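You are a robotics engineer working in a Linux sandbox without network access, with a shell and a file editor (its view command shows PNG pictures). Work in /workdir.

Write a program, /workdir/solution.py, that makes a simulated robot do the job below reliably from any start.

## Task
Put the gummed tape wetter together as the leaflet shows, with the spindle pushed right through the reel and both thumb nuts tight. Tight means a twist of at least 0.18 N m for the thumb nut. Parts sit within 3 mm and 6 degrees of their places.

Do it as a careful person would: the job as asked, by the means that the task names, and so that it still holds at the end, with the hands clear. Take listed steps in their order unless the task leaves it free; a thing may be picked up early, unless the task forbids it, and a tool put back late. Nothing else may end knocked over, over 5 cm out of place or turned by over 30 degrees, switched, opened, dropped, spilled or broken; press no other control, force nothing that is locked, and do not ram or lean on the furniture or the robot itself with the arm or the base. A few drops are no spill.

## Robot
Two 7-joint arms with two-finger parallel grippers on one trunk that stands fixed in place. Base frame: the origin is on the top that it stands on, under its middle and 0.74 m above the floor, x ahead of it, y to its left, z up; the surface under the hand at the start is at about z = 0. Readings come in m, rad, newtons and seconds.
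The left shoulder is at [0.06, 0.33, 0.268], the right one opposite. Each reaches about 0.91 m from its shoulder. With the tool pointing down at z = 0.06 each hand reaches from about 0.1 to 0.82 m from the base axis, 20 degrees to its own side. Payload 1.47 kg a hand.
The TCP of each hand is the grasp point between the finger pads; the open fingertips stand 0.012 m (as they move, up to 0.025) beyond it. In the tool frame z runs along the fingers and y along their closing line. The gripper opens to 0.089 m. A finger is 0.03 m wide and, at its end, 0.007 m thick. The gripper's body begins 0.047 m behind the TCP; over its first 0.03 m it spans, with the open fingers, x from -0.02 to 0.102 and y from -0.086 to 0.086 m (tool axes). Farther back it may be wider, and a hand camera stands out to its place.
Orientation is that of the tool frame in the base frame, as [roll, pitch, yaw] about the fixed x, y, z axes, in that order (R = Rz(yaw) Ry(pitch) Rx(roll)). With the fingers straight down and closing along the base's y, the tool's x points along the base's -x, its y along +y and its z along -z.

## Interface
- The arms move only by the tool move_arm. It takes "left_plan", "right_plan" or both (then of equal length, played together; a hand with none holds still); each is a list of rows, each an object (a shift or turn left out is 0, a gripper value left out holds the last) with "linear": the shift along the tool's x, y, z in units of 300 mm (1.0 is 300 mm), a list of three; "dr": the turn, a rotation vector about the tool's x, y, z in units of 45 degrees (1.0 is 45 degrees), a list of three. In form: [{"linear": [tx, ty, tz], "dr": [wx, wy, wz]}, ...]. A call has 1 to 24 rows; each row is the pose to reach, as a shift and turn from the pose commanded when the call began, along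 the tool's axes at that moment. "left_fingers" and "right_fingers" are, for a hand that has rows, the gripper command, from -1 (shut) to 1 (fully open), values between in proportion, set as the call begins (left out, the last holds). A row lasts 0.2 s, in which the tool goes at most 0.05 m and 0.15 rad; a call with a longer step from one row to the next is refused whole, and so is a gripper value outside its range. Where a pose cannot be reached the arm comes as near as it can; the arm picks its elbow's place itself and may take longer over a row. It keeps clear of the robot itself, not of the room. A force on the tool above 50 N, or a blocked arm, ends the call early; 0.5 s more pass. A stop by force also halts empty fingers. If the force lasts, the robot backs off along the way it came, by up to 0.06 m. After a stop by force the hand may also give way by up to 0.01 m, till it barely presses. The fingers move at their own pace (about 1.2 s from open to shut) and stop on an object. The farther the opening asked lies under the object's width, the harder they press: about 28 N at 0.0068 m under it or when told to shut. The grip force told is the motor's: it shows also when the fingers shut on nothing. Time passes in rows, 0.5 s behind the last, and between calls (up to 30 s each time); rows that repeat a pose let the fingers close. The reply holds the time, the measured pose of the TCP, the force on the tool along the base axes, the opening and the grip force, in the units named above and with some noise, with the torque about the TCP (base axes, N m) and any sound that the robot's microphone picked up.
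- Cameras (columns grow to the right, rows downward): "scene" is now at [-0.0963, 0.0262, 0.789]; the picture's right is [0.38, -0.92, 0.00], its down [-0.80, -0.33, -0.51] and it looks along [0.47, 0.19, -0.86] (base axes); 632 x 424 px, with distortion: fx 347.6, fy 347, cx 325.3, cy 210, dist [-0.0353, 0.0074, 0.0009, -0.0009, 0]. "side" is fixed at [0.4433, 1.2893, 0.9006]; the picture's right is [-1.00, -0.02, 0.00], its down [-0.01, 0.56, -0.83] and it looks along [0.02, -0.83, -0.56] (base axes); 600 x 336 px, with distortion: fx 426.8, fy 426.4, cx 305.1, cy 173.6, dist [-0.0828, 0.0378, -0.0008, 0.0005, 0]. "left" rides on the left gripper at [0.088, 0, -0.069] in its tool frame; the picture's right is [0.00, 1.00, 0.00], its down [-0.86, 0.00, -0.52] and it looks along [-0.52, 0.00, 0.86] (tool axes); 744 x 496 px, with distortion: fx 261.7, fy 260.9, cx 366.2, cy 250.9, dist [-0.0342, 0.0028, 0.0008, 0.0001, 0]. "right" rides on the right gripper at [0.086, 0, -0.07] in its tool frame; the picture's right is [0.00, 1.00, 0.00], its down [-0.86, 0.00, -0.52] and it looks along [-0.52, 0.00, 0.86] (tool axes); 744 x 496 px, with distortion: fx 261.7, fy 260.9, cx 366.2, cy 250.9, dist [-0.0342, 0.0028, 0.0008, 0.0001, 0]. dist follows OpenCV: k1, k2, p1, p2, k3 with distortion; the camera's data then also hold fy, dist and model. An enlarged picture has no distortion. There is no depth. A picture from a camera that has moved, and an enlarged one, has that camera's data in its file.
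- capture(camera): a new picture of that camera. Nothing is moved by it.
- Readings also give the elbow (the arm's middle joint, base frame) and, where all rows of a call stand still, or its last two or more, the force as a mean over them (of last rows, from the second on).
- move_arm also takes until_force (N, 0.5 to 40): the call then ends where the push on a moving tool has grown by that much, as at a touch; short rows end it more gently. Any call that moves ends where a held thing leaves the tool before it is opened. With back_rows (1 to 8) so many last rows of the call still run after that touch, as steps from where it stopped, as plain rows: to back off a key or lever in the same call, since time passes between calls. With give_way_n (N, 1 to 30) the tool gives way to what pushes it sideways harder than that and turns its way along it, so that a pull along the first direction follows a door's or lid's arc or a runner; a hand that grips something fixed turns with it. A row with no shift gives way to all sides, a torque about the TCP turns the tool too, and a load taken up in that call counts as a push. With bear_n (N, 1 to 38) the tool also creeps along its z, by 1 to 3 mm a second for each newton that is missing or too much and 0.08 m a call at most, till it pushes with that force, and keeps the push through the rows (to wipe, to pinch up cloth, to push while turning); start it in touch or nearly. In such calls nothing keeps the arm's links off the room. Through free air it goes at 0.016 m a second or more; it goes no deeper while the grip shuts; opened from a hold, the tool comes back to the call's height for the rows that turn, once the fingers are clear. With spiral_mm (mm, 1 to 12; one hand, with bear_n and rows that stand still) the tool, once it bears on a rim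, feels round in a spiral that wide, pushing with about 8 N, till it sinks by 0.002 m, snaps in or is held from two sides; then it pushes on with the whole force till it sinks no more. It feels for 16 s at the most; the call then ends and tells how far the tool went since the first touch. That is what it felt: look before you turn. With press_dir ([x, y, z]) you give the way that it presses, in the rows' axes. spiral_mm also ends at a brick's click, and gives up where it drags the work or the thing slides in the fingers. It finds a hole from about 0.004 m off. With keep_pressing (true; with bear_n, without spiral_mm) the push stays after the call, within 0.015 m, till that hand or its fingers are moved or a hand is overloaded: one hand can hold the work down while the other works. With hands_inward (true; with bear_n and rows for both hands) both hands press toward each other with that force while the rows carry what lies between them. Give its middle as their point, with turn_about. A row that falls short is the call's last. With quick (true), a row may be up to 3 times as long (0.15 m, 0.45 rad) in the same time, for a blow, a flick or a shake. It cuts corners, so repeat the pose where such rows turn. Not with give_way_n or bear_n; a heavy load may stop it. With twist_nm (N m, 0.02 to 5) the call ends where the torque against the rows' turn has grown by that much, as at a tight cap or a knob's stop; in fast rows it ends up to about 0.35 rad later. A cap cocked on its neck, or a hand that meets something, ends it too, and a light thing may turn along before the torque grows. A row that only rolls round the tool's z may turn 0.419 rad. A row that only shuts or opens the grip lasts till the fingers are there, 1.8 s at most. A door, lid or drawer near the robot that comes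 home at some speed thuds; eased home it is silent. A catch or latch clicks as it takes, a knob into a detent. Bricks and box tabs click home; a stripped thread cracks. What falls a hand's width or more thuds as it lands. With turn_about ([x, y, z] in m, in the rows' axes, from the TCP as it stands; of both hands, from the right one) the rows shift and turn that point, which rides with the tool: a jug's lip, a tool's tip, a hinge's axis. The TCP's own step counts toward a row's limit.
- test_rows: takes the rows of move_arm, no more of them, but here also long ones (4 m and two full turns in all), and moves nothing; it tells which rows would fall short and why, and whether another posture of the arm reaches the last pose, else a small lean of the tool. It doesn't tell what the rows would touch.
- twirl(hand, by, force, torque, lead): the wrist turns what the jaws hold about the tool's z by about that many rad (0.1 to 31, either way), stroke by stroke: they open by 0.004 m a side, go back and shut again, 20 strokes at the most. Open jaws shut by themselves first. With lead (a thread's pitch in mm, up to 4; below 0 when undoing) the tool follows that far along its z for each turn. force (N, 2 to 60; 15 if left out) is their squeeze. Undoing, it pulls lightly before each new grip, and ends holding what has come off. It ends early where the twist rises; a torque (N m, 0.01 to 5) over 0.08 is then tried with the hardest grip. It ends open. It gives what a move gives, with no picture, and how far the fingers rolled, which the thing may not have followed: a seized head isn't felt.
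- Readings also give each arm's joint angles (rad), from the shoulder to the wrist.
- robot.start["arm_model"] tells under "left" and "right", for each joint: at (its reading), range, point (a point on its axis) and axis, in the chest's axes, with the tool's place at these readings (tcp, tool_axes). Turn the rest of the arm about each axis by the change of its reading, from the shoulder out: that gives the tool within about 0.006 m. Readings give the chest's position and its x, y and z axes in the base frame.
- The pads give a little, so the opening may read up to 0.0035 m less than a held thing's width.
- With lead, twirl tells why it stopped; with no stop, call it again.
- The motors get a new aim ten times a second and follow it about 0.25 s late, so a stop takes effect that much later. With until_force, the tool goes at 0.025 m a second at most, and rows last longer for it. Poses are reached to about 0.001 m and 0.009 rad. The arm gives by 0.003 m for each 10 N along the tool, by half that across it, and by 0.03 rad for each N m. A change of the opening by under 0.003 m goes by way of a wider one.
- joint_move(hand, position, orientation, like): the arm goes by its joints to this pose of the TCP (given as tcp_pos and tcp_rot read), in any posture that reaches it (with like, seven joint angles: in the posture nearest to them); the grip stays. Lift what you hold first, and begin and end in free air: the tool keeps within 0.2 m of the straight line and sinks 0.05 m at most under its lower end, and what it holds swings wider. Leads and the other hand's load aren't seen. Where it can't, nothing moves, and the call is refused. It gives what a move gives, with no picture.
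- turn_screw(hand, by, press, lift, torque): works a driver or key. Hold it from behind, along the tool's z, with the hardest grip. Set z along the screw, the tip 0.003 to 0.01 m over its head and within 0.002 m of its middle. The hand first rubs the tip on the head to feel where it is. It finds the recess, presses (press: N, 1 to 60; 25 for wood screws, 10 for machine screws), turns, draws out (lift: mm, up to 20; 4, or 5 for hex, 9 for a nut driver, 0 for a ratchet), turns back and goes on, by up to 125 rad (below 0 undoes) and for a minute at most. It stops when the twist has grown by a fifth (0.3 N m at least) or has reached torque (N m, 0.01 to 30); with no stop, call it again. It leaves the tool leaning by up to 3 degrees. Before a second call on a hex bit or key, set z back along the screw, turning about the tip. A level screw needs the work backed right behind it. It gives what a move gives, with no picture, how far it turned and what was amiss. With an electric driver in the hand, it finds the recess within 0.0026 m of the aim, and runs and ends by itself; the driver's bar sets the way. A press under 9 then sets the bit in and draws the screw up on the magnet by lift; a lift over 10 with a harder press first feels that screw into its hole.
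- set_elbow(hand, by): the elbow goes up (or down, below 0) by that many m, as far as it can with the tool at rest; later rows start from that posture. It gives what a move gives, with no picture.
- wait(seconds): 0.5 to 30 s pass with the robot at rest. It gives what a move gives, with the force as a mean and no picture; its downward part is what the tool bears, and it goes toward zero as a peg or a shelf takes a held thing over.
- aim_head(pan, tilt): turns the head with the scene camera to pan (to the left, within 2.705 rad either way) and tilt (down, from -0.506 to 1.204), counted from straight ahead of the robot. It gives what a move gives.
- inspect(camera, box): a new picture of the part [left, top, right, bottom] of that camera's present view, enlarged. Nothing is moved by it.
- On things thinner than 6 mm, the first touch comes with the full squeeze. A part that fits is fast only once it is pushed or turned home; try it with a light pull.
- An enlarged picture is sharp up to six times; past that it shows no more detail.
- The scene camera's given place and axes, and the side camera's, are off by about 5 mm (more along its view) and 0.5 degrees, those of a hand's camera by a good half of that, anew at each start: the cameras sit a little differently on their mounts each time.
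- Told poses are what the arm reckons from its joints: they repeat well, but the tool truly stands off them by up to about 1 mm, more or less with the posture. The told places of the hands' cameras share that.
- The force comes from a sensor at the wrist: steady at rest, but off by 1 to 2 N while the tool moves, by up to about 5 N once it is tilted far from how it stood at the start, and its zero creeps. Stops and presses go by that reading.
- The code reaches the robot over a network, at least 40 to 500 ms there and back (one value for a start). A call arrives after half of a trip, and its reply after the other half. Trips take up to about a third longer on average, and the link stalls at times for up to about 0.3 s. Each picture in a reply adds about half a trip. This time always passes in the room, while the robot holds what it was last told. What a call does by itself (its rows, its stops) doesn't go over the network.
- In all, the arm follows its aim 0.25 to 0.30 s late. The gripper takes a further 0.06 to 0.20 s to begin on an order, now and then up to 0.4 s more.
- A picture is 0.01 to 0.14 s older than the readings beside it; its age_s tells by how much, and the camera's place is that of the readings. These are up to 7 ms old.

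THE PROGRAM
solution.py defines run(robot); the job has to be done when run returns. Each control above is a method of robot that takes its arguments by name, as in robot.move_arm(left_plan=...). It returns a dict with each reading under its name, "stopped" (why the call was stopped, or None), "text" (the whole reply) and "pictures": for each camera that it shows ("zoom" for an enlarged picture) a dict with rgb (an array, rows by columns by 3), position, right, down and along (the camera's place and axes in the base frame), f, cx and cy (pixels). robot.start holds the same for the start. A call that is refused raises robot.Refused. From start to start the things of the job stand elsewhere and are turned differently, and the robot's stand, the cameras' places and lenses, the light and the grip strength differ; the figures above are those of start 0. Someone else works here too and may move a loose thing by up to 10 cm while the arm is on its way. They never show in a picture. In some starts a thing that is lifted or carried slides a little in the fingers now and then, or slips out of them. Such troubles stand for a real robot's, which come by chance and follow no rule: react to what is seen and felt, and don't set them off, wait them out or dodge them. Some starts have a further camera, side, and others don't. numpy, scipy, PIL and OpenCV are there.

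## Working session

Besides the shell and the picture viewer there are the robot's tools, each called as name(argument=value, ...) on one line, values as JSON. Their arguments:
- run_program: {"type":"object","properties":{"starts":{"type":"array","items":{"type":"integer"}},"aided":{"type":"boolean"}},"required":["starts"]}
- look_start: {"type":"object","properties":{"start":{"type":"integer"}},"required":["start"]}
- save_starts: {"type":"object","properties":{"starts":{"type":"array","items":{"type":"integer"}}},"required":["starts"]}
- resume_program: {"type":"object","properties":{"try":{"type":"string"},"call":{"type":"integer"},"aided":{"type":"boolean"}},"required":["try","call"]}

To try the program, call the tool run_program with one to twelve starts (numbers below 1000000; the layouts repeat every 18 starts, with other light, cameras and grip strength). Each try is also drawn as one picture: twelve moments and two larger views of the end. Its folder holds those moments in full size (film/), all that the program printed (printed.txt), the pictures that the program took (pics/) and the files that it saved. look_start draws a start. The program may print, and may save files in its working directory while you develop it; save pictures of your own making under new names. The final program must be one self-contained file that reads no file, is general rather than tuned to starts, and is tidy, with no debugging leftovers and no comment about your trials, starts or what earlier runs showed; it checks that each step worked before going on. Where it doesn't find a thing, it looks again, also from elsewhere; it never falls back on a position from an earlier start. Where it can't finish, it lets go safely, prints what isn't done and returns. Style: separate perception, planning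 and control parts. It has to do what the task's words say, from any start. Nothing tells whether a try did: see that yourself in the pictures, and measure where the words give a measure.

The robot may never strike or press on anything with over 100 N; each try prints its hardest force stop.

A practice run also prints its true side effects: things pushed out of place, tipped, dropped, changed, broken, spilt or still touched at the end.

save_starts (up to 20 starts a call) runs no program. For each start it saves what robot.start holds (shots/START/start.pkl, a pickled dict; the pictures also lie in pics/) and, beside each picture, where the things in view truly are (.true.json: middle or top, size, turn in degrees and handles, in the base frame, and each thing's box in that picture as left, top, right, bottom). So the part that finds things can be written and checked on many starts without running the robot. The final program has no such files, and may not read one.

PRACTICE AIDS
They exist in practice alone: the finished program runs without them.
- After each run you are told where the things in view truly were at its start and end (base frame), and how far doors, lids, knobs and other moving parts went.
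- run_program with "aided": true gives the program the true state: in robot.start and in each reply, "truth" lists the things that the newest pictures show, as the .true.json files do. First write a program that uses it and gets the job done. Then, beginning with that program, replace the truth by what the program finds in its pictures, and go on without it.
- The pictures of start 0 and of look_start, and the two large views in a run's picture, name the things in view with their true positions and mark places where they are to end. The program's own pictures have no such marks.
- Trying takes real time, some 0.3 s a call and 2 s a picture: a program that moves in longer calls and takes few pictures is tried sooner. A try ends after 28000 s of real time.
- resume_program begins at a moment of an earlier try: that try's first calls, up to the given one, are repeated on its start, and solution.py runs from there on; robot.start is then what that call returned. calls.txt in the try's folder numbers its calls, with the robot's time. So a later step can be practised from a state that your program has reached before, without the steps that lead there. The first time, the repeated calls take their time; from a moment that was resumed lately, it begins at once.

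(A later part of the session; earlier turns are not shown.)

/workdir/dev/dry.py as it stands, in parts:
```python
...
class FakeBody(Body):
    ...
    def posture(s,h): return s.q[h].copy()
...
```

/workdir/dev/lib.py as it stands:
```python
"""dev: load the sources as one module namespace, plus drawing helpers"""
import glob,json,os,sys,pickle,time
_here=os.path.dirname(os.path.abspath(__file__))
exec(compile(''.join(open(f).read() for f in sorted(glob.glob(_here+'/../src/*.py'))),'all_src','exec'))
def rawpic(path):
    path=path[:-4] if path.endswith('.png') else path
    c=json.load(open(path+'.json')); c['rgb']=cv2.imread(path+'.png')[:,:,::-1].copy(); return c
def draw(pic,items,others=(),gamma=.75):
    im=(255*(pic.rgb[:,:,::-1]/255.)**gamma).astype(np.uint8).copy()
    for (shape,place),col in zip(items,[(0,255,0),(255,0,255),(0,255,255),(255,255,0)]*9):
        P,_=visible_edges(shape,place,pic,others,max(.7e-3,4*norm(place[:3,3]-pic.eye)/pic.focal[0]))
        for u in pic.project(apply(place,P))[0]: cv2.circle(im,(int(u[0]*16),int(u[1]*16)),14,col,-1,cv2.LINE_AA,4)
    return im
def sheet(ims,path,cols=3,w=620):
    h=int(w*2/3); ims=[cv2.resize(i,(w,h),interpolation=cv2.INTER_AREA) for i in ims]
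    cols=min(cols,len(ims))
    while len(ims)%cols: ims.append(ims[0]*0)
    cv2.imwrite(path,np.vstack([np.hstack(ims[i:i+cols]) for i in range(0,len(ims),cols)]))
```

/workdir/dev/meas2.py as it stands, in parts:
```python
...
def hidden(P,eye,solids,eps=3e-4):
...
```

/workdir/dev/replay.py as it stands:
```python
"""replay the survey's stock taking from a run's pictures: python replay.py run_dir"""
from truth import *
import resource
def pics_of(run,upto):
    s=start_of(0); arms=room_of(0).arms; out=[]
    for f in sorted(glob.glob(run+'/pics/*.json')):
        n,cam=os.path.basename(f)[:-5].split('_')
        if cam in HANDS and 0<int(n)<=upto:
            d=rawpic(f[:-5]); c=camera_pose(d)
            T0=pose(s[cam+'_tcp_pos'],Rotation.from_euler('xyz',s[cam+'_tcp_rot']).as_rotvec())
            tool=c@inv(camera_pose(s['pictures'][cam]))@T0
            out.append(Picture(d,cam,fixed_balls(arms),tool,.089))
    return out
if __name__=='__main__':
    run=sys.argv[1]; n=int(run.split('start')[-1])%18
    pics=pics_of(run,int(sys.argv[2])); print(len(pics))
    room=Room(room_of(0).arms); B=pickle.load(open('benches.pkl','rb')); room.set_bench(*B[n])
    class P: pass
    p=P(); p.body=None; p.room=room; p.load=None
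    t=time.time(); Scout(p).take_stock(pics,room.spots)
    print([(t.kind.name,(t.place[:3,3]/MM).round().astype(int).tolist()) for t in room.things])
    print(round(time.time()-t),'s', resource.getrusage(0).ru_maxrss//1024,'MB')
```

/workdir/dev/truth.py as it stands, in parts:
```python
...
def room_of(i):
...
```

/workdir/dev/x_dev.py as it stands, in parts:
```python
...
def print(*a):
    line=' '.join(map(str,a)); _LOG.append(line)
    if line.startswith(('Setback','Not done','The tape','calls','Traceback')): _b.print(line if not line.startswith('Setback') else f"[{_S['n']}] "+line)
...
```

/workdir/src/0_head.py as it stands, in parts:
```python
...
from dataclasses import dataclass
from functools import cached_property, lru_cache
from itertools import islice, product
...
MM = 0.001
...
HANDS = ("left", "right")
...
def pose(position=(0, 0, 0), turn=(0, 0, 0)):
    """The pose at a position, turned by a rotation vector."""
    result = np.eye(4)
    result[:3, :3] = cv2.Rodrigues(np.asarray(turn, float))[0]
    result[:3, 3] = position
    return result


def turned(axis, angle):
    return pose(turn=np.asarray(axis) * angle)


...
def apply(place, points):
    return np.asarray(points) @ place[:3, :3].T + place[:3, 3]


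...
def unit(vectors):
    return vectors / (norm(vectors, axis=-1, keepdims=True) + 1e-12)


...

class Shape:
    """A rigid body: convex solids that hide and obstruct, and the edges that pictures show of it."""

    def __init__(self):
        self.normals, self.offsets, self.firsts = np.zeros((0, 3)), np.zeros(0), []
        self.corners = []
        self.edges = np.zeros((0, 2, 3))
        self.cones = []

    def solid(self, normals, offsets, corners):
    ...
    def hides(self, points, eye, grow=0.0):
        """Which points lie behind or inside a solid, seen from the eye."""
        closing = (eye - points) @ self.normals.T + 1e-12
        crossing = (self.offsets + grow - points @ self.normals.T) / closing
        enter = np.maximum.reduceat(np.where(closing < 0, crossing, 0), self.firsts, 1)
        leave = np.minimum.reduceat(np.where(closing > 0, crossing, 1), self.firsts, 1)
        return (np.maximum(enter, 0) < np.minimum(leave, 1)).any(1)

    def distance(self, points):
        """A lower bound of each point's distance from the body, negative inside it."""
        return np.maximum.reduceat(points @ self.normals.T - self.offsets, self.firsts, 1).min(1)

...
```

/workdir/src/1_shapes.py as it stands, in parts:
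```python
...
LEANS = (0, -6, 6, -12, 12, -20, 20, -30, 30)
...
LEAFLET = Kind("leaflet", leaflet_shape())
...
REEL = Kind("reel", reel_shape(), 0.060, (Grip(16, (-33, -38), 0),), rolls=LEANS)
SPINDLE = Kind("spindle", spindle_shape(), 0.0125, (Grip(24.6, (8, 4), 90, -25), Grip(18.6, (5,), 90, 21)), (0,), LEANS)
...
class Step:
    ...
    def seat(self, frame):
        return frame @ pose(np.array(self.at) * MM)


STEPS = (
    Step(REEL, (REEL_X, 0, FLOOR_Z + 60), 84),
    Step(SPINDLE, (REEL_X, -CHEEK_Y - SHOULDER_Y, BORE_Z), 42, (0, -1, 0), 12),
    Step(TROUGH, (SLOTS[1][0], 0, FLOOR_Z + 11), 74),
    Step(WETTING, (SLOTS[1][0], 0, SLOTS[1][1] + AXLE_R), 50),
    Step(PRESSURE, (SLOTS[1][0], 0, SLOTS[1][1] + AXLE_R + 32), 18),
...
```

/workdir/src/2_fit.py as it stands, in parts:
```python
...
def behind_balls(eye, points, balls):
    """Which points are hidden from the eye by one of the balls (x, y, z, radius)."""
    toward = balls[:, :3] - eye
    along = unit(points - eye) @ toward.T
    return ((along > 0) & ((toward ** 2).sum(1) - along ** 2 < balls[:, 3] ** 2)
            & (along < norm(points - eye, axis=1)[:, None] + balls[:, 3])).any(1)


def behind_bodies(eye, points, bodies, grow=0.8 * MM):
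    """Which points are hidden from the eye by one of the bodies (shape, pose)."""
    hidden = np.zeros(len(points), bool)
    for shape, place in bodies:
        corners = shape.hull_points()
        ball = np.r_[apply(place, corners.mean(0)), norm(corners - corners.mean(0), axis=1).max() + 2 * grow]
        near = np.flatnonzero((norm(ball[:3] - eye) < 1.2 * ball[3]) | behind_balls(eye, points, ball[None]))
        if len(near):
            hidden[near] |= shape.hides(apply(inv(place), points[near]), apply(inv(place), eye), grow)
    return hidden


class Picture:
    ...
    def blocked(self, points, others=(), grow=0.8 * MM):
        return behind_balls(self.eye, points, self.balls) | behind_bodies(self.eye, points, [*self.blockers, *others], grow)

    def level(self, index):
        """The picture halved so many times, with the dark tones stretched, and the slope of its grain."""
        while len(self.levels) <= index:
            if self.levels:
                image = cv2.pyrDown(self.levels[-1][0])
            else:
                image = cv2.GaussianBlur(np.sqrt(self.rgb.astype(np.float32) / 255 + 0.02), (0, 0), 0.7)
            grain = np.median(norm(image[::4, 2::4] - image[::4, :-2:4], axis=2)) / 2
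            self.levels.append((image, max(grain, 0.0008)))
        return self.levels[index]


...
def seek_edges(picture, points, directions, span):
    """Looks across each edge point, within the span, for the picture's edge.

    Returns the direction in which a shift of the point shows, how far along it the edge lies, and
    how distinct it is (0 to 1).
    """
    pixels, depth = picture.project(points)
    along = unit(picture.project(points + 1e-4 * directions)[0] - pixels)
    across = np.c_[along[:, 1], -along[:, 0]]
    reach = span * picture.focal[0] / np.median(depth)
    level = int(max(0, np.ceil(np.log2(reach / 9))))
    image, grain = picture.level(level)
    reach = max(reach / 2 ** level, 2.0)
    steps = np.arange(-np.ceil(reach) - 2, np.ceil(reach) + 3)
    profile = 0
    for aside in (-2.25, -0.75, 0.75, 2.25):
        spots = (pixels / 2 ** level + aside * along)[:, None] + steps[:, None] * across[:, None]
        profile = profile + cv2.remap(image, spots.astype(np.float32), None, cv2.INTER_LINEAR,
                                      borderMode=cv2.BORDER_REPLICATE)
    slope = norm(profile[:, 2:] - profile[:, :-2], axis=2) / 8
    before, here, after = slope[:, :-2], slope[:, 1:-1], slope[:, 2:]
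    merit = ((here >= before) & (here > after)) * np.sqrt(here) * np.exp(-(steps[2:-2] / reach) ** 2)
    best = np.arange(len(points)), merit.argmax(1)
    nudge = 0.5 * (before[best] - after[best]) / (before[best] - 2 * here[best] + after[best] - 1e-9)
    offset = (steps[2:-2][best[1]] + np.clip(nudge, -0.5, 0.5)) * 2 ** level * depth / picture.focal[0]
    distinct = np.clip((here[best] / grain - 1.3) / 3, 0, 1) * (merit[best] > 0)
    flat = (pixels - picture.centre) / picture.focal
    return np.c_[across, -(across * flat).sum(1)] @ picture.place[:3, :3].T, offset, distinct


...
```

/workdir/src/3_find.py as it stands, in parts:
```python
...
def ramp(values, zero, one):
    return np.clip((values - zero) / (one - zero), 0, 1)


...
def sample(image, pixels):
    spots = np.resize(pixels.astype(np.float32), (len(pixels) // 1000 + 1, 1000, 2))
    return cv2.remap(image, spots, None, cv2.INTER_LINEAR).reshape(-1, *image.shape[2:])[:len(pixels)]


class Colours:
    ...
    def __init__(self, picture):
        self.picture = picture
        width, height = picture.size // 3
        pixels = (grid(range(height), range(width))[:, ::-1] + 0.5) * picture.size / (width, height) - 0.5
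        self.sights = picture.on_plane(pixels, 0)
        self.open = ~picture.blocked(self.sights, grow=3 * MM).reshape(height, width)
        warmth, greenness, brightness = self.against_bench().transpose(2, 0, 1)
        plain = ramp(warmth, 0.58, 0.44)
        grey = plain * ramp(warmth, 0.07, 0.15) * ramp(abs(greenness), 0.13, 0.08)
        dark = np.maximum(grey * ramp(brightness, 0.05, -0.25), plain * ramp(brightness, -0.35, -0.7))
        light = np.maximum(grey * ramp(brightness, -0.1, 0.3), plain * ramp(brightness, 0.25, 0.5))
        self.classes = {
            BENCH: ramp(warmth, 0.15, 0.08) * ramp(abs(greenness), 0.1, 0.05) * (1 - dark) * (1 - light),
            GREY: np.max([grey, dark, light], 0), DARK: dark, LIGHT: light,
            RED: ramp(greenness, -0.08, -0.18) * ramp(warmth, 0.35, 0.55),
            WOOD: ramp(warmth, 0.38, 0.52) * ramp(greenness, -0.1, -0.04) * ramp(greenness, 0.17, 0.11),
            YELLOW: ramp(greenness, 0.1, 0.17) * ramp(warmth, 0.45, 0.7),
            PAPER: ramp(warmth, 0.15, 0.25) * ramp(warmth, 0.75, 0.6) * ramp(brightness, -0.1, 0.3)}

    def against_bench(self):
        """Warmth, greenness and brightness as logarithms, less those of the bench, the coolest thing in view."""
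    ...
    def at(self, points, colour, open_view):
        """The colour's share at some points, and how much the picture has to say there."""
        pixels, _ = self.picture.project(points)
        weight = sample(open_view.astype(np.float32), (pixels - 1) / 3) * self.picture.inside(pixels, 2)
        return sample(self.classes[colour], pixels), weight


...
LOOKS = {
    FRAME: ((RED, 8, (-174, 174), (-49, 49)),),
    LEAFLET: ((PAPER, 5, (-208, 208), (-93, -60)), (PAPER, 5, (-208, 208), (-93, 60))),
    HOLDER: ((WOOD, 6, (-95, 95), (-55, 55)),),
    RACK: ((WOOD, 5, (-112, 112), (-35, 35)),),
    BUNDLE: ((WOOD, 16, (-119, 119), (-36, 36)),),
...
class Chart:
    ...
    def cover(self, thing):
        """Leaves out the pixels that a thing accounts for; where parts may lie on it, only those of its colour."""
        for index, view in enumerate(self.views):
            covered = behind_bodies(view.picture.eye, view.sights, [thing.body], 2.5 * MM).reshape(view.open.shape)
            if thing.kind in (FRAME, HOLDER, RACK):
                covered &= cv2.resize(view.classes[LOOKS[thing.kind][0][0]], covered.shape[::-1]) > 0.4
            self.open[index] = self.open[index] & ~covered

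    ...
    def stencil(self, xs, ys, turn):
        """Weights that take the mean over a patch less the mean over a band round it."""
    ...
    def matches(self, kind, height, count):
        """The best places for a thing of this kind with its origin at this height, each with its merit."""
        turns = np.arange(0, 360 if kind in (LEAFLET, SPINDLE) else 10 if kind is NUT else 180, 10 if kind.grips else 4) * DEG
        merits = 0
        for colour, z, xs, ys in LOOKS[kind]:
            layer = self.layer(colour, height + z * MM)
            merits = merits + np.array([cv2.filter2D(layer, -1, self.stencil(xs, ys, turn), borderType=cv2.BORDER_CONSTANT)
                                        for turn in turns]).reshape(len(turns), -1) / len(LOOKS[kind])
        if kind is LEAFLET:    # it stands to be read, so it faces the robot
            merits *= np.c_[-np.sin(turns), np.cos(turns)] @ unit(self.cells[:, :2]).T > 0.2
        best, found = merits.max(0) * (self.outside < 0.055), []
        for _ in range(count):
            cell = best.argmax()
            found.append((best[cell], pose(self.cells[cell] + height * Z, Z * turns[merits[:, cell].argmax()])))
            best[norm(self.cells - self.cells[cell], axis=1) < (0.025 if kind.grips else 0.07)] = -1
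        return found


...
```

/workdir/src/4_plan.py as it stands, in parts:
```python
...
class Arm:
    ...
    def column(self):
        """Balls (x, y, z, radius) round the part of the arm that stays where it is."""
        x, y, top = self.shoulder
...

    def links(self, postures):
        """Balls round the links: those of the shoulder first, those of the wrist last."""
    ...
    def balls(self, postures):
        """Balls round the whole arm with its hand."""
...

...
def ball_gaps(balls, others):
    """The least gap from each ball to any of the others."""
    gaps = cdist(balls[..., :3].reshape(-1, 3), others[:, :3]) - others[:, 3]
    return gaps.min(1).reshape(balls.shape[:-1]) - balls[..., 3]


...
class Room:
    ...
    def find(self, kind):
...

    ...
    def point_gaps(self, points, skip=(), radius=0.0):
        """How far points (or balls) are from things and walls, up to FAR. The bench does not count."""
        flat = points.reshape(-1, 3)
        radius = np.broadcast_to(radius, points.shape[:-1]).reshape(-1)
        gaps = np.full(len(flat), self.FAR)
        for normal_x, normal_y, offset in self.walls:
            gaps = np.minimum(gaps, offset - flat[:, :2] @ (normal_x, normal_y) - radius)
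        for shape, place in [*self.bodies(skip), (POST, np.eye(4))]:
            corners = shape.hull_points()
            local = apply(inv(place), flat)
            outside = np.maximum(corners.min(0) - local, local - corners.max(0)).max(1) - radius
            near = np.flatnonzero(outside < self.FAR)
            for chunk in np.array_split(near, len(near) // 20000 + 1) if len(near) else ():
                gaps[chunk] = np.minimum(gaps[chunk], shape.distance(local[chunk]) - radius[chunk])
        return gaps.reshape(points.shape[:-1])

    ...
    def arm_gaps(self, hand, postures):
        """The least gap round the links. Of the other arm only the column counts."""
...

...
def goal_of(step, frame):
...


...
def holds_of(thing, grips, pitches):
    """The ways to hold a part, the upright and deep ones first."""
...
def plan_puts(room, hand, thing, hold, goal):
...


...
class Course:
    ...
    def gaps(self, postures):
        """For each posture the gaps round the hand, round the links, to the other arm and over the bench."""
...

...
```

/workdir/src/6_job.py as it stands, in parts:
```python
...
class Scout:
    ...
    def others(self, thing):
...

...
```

```bash
cd /workdir; python - <<'EOF'
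def sub(path, old, new, count=1):
    s=open(path).read(); assert s.count(old)>=1, (path, old); open(path,'w').write(s.replace(old,new,count))
H='src/0_head.py'
sub(H,'''class Shape:
''','''def by_chunks(function, rows, size=1500):
    """Applies a function to many rows, a few at a time, to keep the arrays on the way small."""
    return np.concatenate([function(chunk) for chunk in np.array_split(rows, len(rows) // size + 1)])


class Shape:
''')
sub('src/2_fit.py','''            hidden[near] |= shape.hides(apply(inv(place), points[near]), apply(inv(place), eye), grow)''',
'''            hides = partial(shape.hides, eye=apply(inv(place), eye), grow=grow)
            hidden[near] |= by_chunks(hides, apply(inv(place), points[near]))''')
sub(H,'cached_property, lru_cache','cached_property, lru_cache, partial')
sub('src/2_fit.py','''        return behind_balls(self.eye, points, self.balls) | behind_bodies(self.eye, points, [*self.blockers, *others], grow)''',
'''        return by_chunks(partial(behind_balls, self.eye, balls=self.balls), points) \\
            | behind_bodies(self.eye, points, [*self.blockers, *others], grow)''')
sub('src/2_fit.py','''                image = cv2.GaussianBlur(np.sqrt(self.rgb.astype(np.float32) / 255 + 0.02), (0, 0), 0.7)
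            grain = np.median(norm(image[::4, 2::4] - image[::4, :-2:4], axis=2)) / 2
            self.levels.append((image, max(grain, 0.0008)))''','''                tones = (2000 * np.sqrt(np.arange(256) + 5)).astype(np.uint16)
                image = cv2.GaussianBlur(tones[self.rgb], (0, 0), 0.7)
            grain = np.median(norm(image[::4, 2::4].astype(float) - image[::4, :-2:4], axis=2)) / 2
            self.levels.append((image, max(grain, 25.0)))''')
sub('src/2_fit.py','''    profile = 0
''','''    profile = np.zeros((len(points), len(steps), 3))
''')
sub('src/2_fit.py','''        profile = profile + cv2.remap(image, spots.astype(np.float32), None, cv2.INTER_LINEAR,
                                      borderMode=cv2.BORDER_REPLICATE)''','''        profile += cv2.remap(image, spots.astype(np.float32), None, cv2.INTER_LINEAR, borderMode=cv2.BORDER_REPLICATE)''')
F='src/3_find.py'
sub(F,"        self.classes = {\n","        shares = {\n")
sub(F,"ramp(brightness, -0.1, 0.3)}\n","ramp(brightness, -0.1, 0.3)}\n        self.classes = {colour: (255 * share).astype(np.uint8) for colour, share in shares.items()}\n")
sub(F,"return sample(self.classes[colour], pixels), weight","return sample(self.classes[colour], pixels) / 255, weight")
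sub(F,"covered.shape[::-1]) > 0.4","covered.shape[::-1]) > 100")
sub(F,'''        merits = 0
        for colour, z, xs, ys in LOOKS[kind]:
            layer = self.layer(colour, height + z * MM)
            merits = merits + np.array([cv2.filter2D(layer, -1, self.stencil(xs, ys, turn), borderType=cv2.BORDER_CONSTANT)
                                        for turn in turns]).reshape(len(turns), -1) / len(LOOKS[kind])
        if kind is LEAFLET:    # it stands to be read, so it faces the robot
            merits *= np.c_[-np.sin(turns), np.cos(turns)] @ unit(self.cells[:, :2]).T > 0.2
        best, found = merits.max(0) * (self.outside < 0.055), []
        for _ in range(count):
            cell = best.argmax()
            found.append((best[cell], pose(self.cells[cell] + height * Z, Z * turns[merits[:, cell].argmax()])))
''','''        patches = [(self.layer(colour, height + z * MM), xs, ys) for colour, z, xs, ys in LOOKS[kind]]
        best, best_turn, found = np.zeros(len(self.cells)), np.zeros(len(self.cells)), []
        for turn in turns:
            merit = np.mean([cv2.filter2D(layer, -1, self.stencil(xs, ys, turn), borderType=cv2.BORDER_CONSTANT).ravel()
                             for layer, xs, ys in patches], 0) * (self.outside < 0.055)
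            if kind is LEAFLET:    # it stands to be read, so it faces the robot
                merit *= unit(self.cells) @ turned(Z, turn)[:3, 1] > 0.2
            best, best_turn = np.maximum(merit, best), np.where(merit > best, turn, best_turn)
        for _ in range(count):
            cell = best.argmax()
            found.append((best[cell], pose(self.cells[cell] + height * Z, Z * best_turn[cell])))
''')
P='src/4_plan.py'
sub(P,'''    gaps = cdist(balls[..., :3].reshape(-1, 3), others[:, :3]) - others[:, 3]
    return gaps.min(1).reshape(balls.shape[:-1]) - balls[..., 3]''','''    gaps = by_chunks(lambda chunk: (cdist(chunk, others[:, :3]) - others[:, 3]).min(1), balls[..., :3].reshape(-1, 3), 500)
    return gaps.reshape(balls.shape[:-1]) - balls[..., 3]''')
sub(P,'''            for chunk in np.array_split(near, len(near) // 20000 + 1) if len(near) else ():
                gaps[chunk] = np.minimum(gaps[chunk], shape.distance(local[chunk]) - radius[chunk])''','''            if len(near):
                gaps[near] = np.minimum(gaps[near], by_chunks(shape.distance, local[near]) - radius[near])''')
EOF
cd dev; OMP_NUM_THREADS=1 python replay.py ../runs/021_start45 55 & OMP_NUM_THREADS=1 python dry.py 9; wait; python -c "
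from lib import *
import resource;print(resource.getrusage(0).ru_maxrss//1024,'MB')"
```

```text
16
[('frame', [363, 124, 0]), ('leaflet', [600, -60, 0]), ('reel holder', [693, 339, 0]), ('roller rack', [143, -130, 2]), ('bundle', [255, -469, -2]), ('reel', [714, 355, 68]), ('trough', [534, 111, 11]), ('spindle', [511, 359, 11]), ('tear bar', [185, 289, 5]), ('wetting roller', [339, -105, 17]), ('pressure roller', [222, 83, 12]), ('guide roller', [57, -166, 32]), ('guide roller', [164, -121, 33]), ('thumb nut', [149, 117, 8]), ('thumb nut', [212, 197, 8])]
22 s 249 MB
    The tape wetter is together, and both thumb nuts are tight.
9 {'swings': 85, 'span': 31.45, 'carry': 7.17, 'high': 0.25, 'pics': 24, 'explore': [], 'strokes': [[-1.3, 1.1], [-1.4, 1.0]]} cpu 56
104 MB
78 MB
```

```bash
cd /workdir; grep -n "==\|Setback\|stock\|REFUSED\|short" runs/021_start60/log.txt | cut -c1-420; sed -n '/== spindle/,/\[112\]/p' runs/021_start60/log.txt | cut -c1-150 | head -70
```

```text
15:  stock from 12 pics, 1105 cells: gone [] new [('frame', 346, -218, -2, -37), ('leaflet', 521, -86, 1, -38)] missing ['reel holder', 'roller rack', 'reel', 'trough', 'spindle', 'tear bar', 'wetting roller', 'pressure roller', 'guide roller', 'thumb nut']
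25:  stock from 18 pics, 1105 cells: gone [] new [('reel holder', 171, 136, -2, -22), ('roller rack', 593, -411, 0, 135), ('bundle', 961, -313, -1, 135), ('reel', 147, 146, 65, -21), ('trough', 157, -211, 10, -2), ('spindle', 125, -15, 11, -104), ('tear bar', 204, -428, 3, 41), ('wetting roller', 244, -430, 22, 105), ('pressure roller', 733, -458, 12, 55), ('guide roller', 655, -474, 30, 133), ('guide roller', 579, -
26:== reel right 9.7 
51:   short 0.8 True
56:== spindle left 40.1 relay
71:Setback: the spindle cannot be set down there.
72:Setback: the spindle cannot be fitted as it is held.
74:  [91] joint_move REFUSED it found no way there; nothing moved
75:Setback: joint_move was refused: it found no way there; nothing moved.
76:  [92] joint_move REFUSED it found no way there; nothing moved
77:Setback: joint_move was refused: it found no way there; nothing moved.
78:  [95] joint_move REFUSED it found no way there; nothing moved
84:  stock from 5 pics, 132 cells: gone [] new [] missing []
85:  [104] joint_move REFUSED it found no way there; nothing moved
86:Setback: joint_move was refused: it found no way there; nothing moved.
88:  [106] joint_move REFUSED it found no way there; nothing moved
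89:Setback: joint_move was refused: it found no way there; nothing moved.
95:Setback: the spindle has to be found again.
100:  stock from 4 pics, 122 cells: gone [] new [('spindle', 352, 242, 11, 152)] missing []
101:== spindle right 38.7 
116:  [133] joint_move REFUSED it found no way there; nothing moved
117:Setback: joint_move was refused: it found no way there; nothing moved.
122:  stock from 5 pics, 170 cells: gone [] new [] missing []
124:  [144] joint_move REFUSED it found no way there; nothing moved
125:Setback: joint_move was refused: it found no way there; nothing moved.
126:Setback: the spindle cannot be fitted as it is held.
== spindle left 40.1 relay
  [78] t=200.7 joint_move right n=0 p=[0.2598, -0.2062, 0.3717] w=0.0235 F=[0.1, -0.1, -0.3] 
  [79] t=202.6 move_arm left n=1 p=[-0.1104, 0.7225, 0.3604] w=0.0328 F=[0.1, 0.0, 0.0] 
  [80] t=209.2 joint_move left n=0 p=[0.0138, 0.5131, 0.1722] w=0.0328 F=[0.2, 0.2, -0.2] 
  [81] t=211.8 joint_move left n=0 p=[0.2234, 0.3843, 0.2546] w=0.0328 F=[0.2, 0.4, -0.2] 
  [82] t=214.4 joint_move left n=0 p=[0.0567, 0.1463, 0.3021] w=0.0328 F=[0.4, 0.4, 0.0] 
  [83] t=219.0 joint_move left n=0 p=[0.1842, -0.0294, 0.1146] w=0.0328 F=[0.7, -0.1, 0.2] 
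  [84] fit11 spindle sup 0.74 len 0.356 at [ 0.124 -0.015  0.011] d [-0.1 -0.5  0. ] [ 0.7  0.  -1. ]
  [84] fit12 spindle sup 0.72 len 0.349 at [ 0.124 -0.015  0.011] d [-0.1 -0.2  0.3] [-1.6  0.  -1.1]
  [85] t=220.6 move_arm left n=3 p=[0.1636, -0.0247, 0.0634] w=0.0328 F=[0.8, -0.1, 0.0] 
  [86] fit13 spindle sup 0.78 len 0.355 at [ 0.124 -0.015  0.011] d [0.1 0.2 0.4] [-0.6  0.   0.1]
  [86] fit14 spindle sup 0.78 len 0.355 at [ 0.124 -0.015  0.011] d [0.  0.2 0.7] [-0.9  0.   0. ]
  [87] t=223.3 move_arm left n=9 p=[0.1523, -0.022, 0.0309] w=0.0328 F=[0.7, -0.1, 0.1] 
  [88] t=224.8 move_arm left n=1 p=[0.1523, -0.022, 0.0308] w=0.0183 F=[0.5, -0.2, 0.2] 
  [89] t=226.9 move_arm left n=7 p=[0.1809, -0.0295, 0.1182] w=0.0183 F=[0.5, -0.3, -0.2] 
Setback: the spindle cannot be set down there.
Setback: the spindle cannot be fitted as it is held.
  [90] t=230.9 joint_move left n=0 p=[0.1455, 0.0736, 0.2204] w=0.0183 F=[0.6, -0.1, -0.5] 
  [91] joint_move REFUSED it found no way there; nothing moved
Setback: joint_move was refused: it found no way there; nothing moved.
  [92] joint_move REFUSED it found no way there; nothing moved
Setback: joint_move was refused: it found no way there; nothing moved.
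  [95] joint_move REFUSED it found no way there; nothing moved
  [96] t=236.4 joint_move left n=0 p=[0.2781, 0.229, 0.2206] w=0.0183 F=[0.3, -0.2, -0.7] 
  [98] t=238.3 joint_move left n=0 p=[0.2915, 0.0536, 0.22] w=0.0183 F=[0.6, 0.1, -0.7] 
  [100] t=240.1 joint_move left n=0 p=[0.2628, 0.0887, 0.2999] w=0.0183 F=[0.7, 0.1, -0.2] 
  [101] t=246.2 joint_move left n=0 p=[0.3451, 0.1964, 0.2999] w=0.0183 F=[0.4, 0.1, -0.6] 
  [102] t=247.4 joint_move left n=0 p=[0.3867, 0.1776, 0.2203] w=0.0183 F=[0.5, -0.1, -0.3] 
  stock from 5 pics, 132 cells: gone [] new [] missing []
  [104] joint_move REFUSED it found no way there; nothing moved
Setback: joint_move was refused: it found no way there; nothing moved.
  [105] t=275.2 joint_move left n=0 p=[0.2845, 0.3008, 0.1577] w=0.0183 F=[0.5, 0.2, -0.6] 
  [106] joint_move REFUSED it found no way there; nothing moved
Setback: joint_move was refused: it found no way there; nothing moved.
  [107] t=280.5 joint_move left n=0 p=[0.3385, 0.2165, 0.1403] w=0.0183 F=[0.7, 0.3, -1.2] 
  [108] t=281.6 joint_move left n=0 p=[0.339, 0.2159, 0.0873] w=0.0183 F=[0.6, 0.3, -0.9] 
  [109] t=286.6 move_arm left n=24 p=[0.3383, 0.2166, 0.0304] w=0.0183 F=[0.9, 0.0, -0.5] ["stopped in row 22 (left hand): the force on the tool chang
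  [110] t=287.6 move_arm left n=1 p=[0.3383, 0.2167, 0.0304] w=0.0261 F=[0.4, 0.2, -0.5] 
  [111] t=289.5 move_arm left n=6 p=[0.3383, 0.2158, 0.1212] w=0.0261 F=[0.7, 0.2, -0.6] 
Setback: the spindle has to be found again.
  [114] t=292.9 joint_move left n=0 p=[0.3383, 0.2159, 0.3007] w=0.0261 F=[0.8, 0.3, -0.6] 
  [115] t=298.4 joint_move left n=0 p=[0.2918, 0.0542, 0.2998] w=0.0261 F=[0.5, 0.2, 0.1] 
  [116] t=299.5 joint_move left n=0 p=[0.2917, 0.0545, 0.2202] w=0.0261 F=[0.6, 0.3, 0.4] 
  [118] t=301.3 joint_move left n=0 p=[0.2778, 0.2286, 0.2202] w=0.0261 F=[0.7, 0.2, 0.4] 
  stock from 4 pics, 122 cells: gone [] new [('spindle', 352, 242, 11, 152)] missing []
== spindle right 38.7 
  [120] t=312.3 joint_move left n=0 p=[0.2684, 0.2838, 0.4545] w=0.0261 F=[0.5, 0.2, 0.6] 
  [121] t=313.7 joint_move right n=0 p=[0.2902, -0.1882, 0.3722] w=0.0235 F=[0.0, 0.0, -0.3] 
  [122] t=315.8 joint_move right n=0 p=[0.1788, -0.0875, 0.2196] w=0.0235 F=[0.3, -0.4, -0.1] 
  [123] t=318.3 joint_move right n=0 p=[0.3435, 0.2508, 0.1186] w=0.0235 F=[0.3, -0.3, -0.4] 
  [124] t=319.6 move_arm right n=1 p=[0.3435, 0.2507, 0.1189] w=0.0389 F=[0.3, -0.5, -0.2] 
  [125] fit15 spindle sup 0.80 len 0.368 at [0.351 0.242 0.012] d [1.1 0.4 0.7] [-1.7  0.  -0.8]
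  [126] t=321.1 move_arm right n=3 p=[0.352, 0.2559, 0.0663] w=0.0389 F=[0.3, -0.3, -0.1] 
  [127] fit16 spindle sup 0.79 len 0.365 at [0.351 0.243 0.012] d [ 0.1 -0.7  0.2] [-0.1  0.   0.1]
  [127] fit17 spindle sup 0.79 len 0.366 at [0.351 0.243 0.012] d [ 0.1 -0.8  0.3] [-0.2  0.   0.1]
  [128] t=323.8 move_arm right n=9 p=[0.3589, 0.2612, 0.0326] w=0.0389 F=[0.3, -0.4, -0.1] 
  [129] t=325.3 move_arm right n=1 p=[0.3588, 0.2611, 0.0326] w=0.0249 F=[0.6, -0.7, 0.2] 
  [130] t=327.5 move_arm right n=7 p=[0.3433, 0.2494, 0.1223] w=0.0249 F=[0.3, 0.0, -0.8] 
  [131] t=334.1 joint_move right n=0 p=[0.1344, -0.0173, 0.2681] w=0.0249 F=[0.2, 0.0, -0.6] 
  [132] t=336.6 joint_move right n=0 p=[0.2225, -0.2729, 0.1844] w=0.0249 F=[0.1, 0.1, -0.6] 
  [133] joint_move REFUSED it found no way there; nothing moved
Setback: joint_move was refused: it found no way there; nothing moved.
  [136] t=340.9 joint_move left n=0 p=[0.1526, -0.0179, 0.2201] w=0.0261 F=[0.6, 0.4, 0.2] 
  [138] t=343.0 joint_move left n=0 p=[0.1655, 0.1519, 0.4053] w=0.0261 F=[0.5, 0.0, 0.4] 
  [139] t=345.9 joint_move right n=0 p=[0.2914, -0.0545, 0.2201] w=0.0249 F=[0.0, -0.1, -0.4] 
  [141] t=348.1 joint_move right n=0 p=[0.387, -0.1783, 0.2201] w=0.0249 F=[-0.2, 0.0, -0.6] 
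  stock from 5 pics, 170 cells: gone [] new [] missing []
  [143] t=357.4 joint_move right n=0 p=[0.2346, -0.2939, 0.2045] w=0.0249 F=[0.0, -0.1, -0.9] 
  [144] joint_move REFUSED it found no way there; nothing moved
Setback: joint_move was refused: it found no way there; nothing moved.
```

```bash
cd /workdir/dev; cat e_refuse.py; cat > t15.py <<'EOF'
from truth import *
room=room_of(6); F=room.frame
reel=room.find(REEL)[0]; reel.place=STEPS[0].seat(F.place); reel.step=STEPS[0]
sp=room.find(SPINDLE)[0]; goal=goal_of(STEPS[1],F.place)
print('ranges',room.arms['right'].low,room.arms['right'].high)
for hand in HANDS:
  for hold in holds_of(sp,SPINDLE.grips[:1],LEANS[:1]):
    for s in plan_puts(room,hand,sp,hold,goal)[:6]:
        arm=room.arms[hand]; q=np.array([s.posture,s.work_posture]); L=arm.links(q)
        print(hand,round(s.cost,1),'ready',s.ready[:3,3],'z',s.ready[:3,2].round(2),'x',s.ready[:3,0].round(2),s.posture.round(2),'gaps',(room.arm_gaps(hand,q)/MM).round(),'col',(ball_gaps(L[:,-7:],arm.column()).min(1)/MM).round())
EOF
python t15.py
```

```text
def run(robot):
    _S.update(n=0,truth={},fit=0,stock=0); _LOG.clear()
    r=_Spy(robot); body=Body(r); room=Room(body.arms)
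    for h in HANDS: print(h, body.posture(h).tolist())
    def tryit(hand,post,tag):
        try:
            a=body.posture(hand); body.swing(hand,np.array(post)); print('OK ',tag,a.round(2),'->',body.posture(hand).round(2),'asked',np.round(post,2), body.readings['text'].split('\n')[0][:100]); return True
        except Setback as e: print('REF',tag,body.posture(hand).round(2),'->',np.round(post,2)); return False
    arm=body.arms['left']; q0=body.posture('left')
    avoid=body.balls('right')
    for k,(p) in enumerate(plan_parking(room,'left',avoid)):
        T=arm.forward(np.linspace(q0,p,11))[2][:,:3,3]; print(T.round(2).tolist())
        if tryit('left',p,f'park{k}'): tryit('left',q0,'back')
    up=arm.solve(shifted(body.tool('left'),0.1*Z)[None],[q0],2)[0][0]
    tryit('left',up,'up')
    tryit('left',q0,'down')
    # room awareness
    leaf=pose((0.556,0.023,0.20))@DOWN
    p,ok=arm.reach(pose((0.4,0.2,0.4))[None]@DOWN); tryit('left',up,'up');tryit('left',arm.solve(shifted(body.tool('left'),0.15*Z)[None],[up],2)[0][0],'up2'); tryit('left',p[0],'free')
    p,ok=arm.reach(pose((0.35,0.3,0.05))[None]@DOWN); tryit('left',p[0],'low')
    p,ok=arm.reach(pose((0.35,0.3,0.0))[None]@DOWN); tryit('left',p[0],'into bench')
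    p,ok=arm.reach(pose((0.35,0.3,0.3))[None]@DOWN); tryit('left',p[0],'free')
    p,ok=arm.reach(pose((0.6,0.5,0.3))[None]@DOWN); tryit('left',p[0],'into wall')
    p,ok=arm.reach(pose((0.35,0.2,0.3))[None]@DOWN); tryit('left',p[0],'free')
    p,ok=arm.reach(leaf[None]); tryit('left',p[0],'into leaflet')
    open('log.txt','w').write('\n'.join(_LOG)+'\n')
ranges [-3.054 -2.025 -3.054 -0.052 -3.054 -1.658 -3.054] [3.054 2.059 3.054 3.159 3.054 3.107 3.054]
left 10.1 ready [ 0.19  -0.251  0.091] z [-0.27  0.21 -0.94] x [-0.6 -0.8  0. ] [ 1.27  0.81  0.    1.23  0.21  1.39 -1.01] gaps [60. 36.] col [426. 391.]
left 11.5 ready [ 0.19  -0.251  0.091] z [-0.27  0.21 -0.94] x [-0.6 -0.8  0. ] [ 1.68  0.94 -0.7   1.19  0.7   1.54 -1.25] gaps [37. 36.] col [420. 385.]
left 17.5 ready [ 0.193 -0.253  0.09 ] z [-0.4   0.3  -0.87] x [-0.6 -0.8  0. ] [ 1.23  1.03  0.    0.87  0.28  1.69 -1.02] gaps [60. 36.] col [456. 424.]
left 18.3 ready [ 0.189 -0.25   0.092] z [-0.17  0.13 -0.98] x [-0.6 -0.8  0. ] [ 1.31  0.69  0.    1.44  0.14  1.19 -0.97] gaps [60. 36.] col [401. 364.]
left 19.2 ready [ 0.193 -0.253  0.09 ] z [-0.4   0.3  -0.87] x [-0.6 -0.8  0. ] [ 1.46  1.1  -0.54  0.84  0.7   1.79 -1.17] gaps [60. 36.] col [453. 420.]
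left 20.8 ready [ 0.189 -0.25   0.092] z [-0.17  0.13 -0.98] x [-0.6 -0.8  0. ] [ 1.84  0.86 -0.79  1.4   0.7   1.35 -1.28] gaps [24. 36.] col [394. 357.]
left 9.6 ready [ 0.191 -0.252  0.095] z [-0.27  0.21 -0.94] x [-0.6 -0.8  0. ] [ 1.27  0.81  0.    1.22  0.2   1.4  -1.01] gaps [60. 40.] col [427. 392.]
left 11.1 ready [ 0.191 -0.252  0.095] z [-0.27  0.21 -0.94] x [-0.6 -0.8  0. ] [ 1.68  0.94 -0.7   1.18  0.7   1.55 -1.25] gaps [38. 40.] col [422. 386.]
left 13.9 ready [ 0.189 -0.25   0.095] z [-0.17  0.13 -0.98] x [-0.6 -0.8  0. ] [ 1.31  0.69  0.    1.43  0.14  1.2  -0.97] gaps [60. 40.] col [402. 365.]
left 14.2 ready [ 0.194 -0.254  0.093] z [-0.4   0.3  -0.87] x [-0.6 -0.8  0. ] [ 1.23  1.04  0.    0.84  0.28  1.7  -1.02] gaps [60. 40.] col [458. 426.]
left 15.8 ready [ 0.194 -0.254  0.093] z [-0.4   0.3  -0.87] x [-0.6 -0.8  0. ] [ 1.45  1.11 -0.54  0.81  0.7   1.81 -1.17] gaps [60. 40.] col [454. 421.]
left 16.6 ready [ 0.189 -0.25   0.095] z [-0.17  0.13 -0.98] x [-0.6 -0.8  0. ] [ 1.84  0.86 -0.8   1.39  0.7   1.36 -1.28] gaps [25. 39.] col [395. 358.]
right 12.8 ready [ 0.19  -0.251  0.091] z [-0.27  0.21 -0.94] x [-0.6 -0.8  0. ] [-0.31 -0.96  0.59  3.07  0.7   1.35  1.9 ] gaps [40. 36.] col [18. 66.]
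right 16.9 ready [ 0.193 -0.253  0.09 ] z [-0.4   0.3  -0.87] x [-0.6 -0.8  0. ] [ 0.06 -0.61  0.    3.01  0.36  1.17  2.06] gaps [60. 36.] col [46. 89.]
right 18.0 ready [ 0.193 -0.253  0.09 ] z [-0.4   0.3  -0.87] x [-0.6 -0.8  0. ] [-0.56 -0.73  0.68  2.97  0.7   1.38  1.75] gaps [60. 36.] col [46. 89.]
right 12.2 ready [ 0.191 -0.252  0.095] z [-0.27  0.21 -0.94] x [-0.6 -0.8  0. ] [-0.33 -0.98  0.6   3.06  0.7   1.37  1.89] gaps [43. 40.] col [21. 68.]
right 13.2 ready [ 0.194 -0.254  0.093] z [-0.4   0.3  -0.87] x [-0.6 -0.8  0. ] [ 0.05 -0.61  0.    3.    0.35  1.19  2.06] gaps [60. 40.] col [49. 91.]
right 14.4 ready [ 0.194 -0.254  0.093] z [-0.4   0.3  -0.87] x [-0.6 -0.8  0. ] [-0.58 -0.74  0.7   2.96  0.7   1.4   1.74] gaps [60. 40.] col [49. 91.]
```

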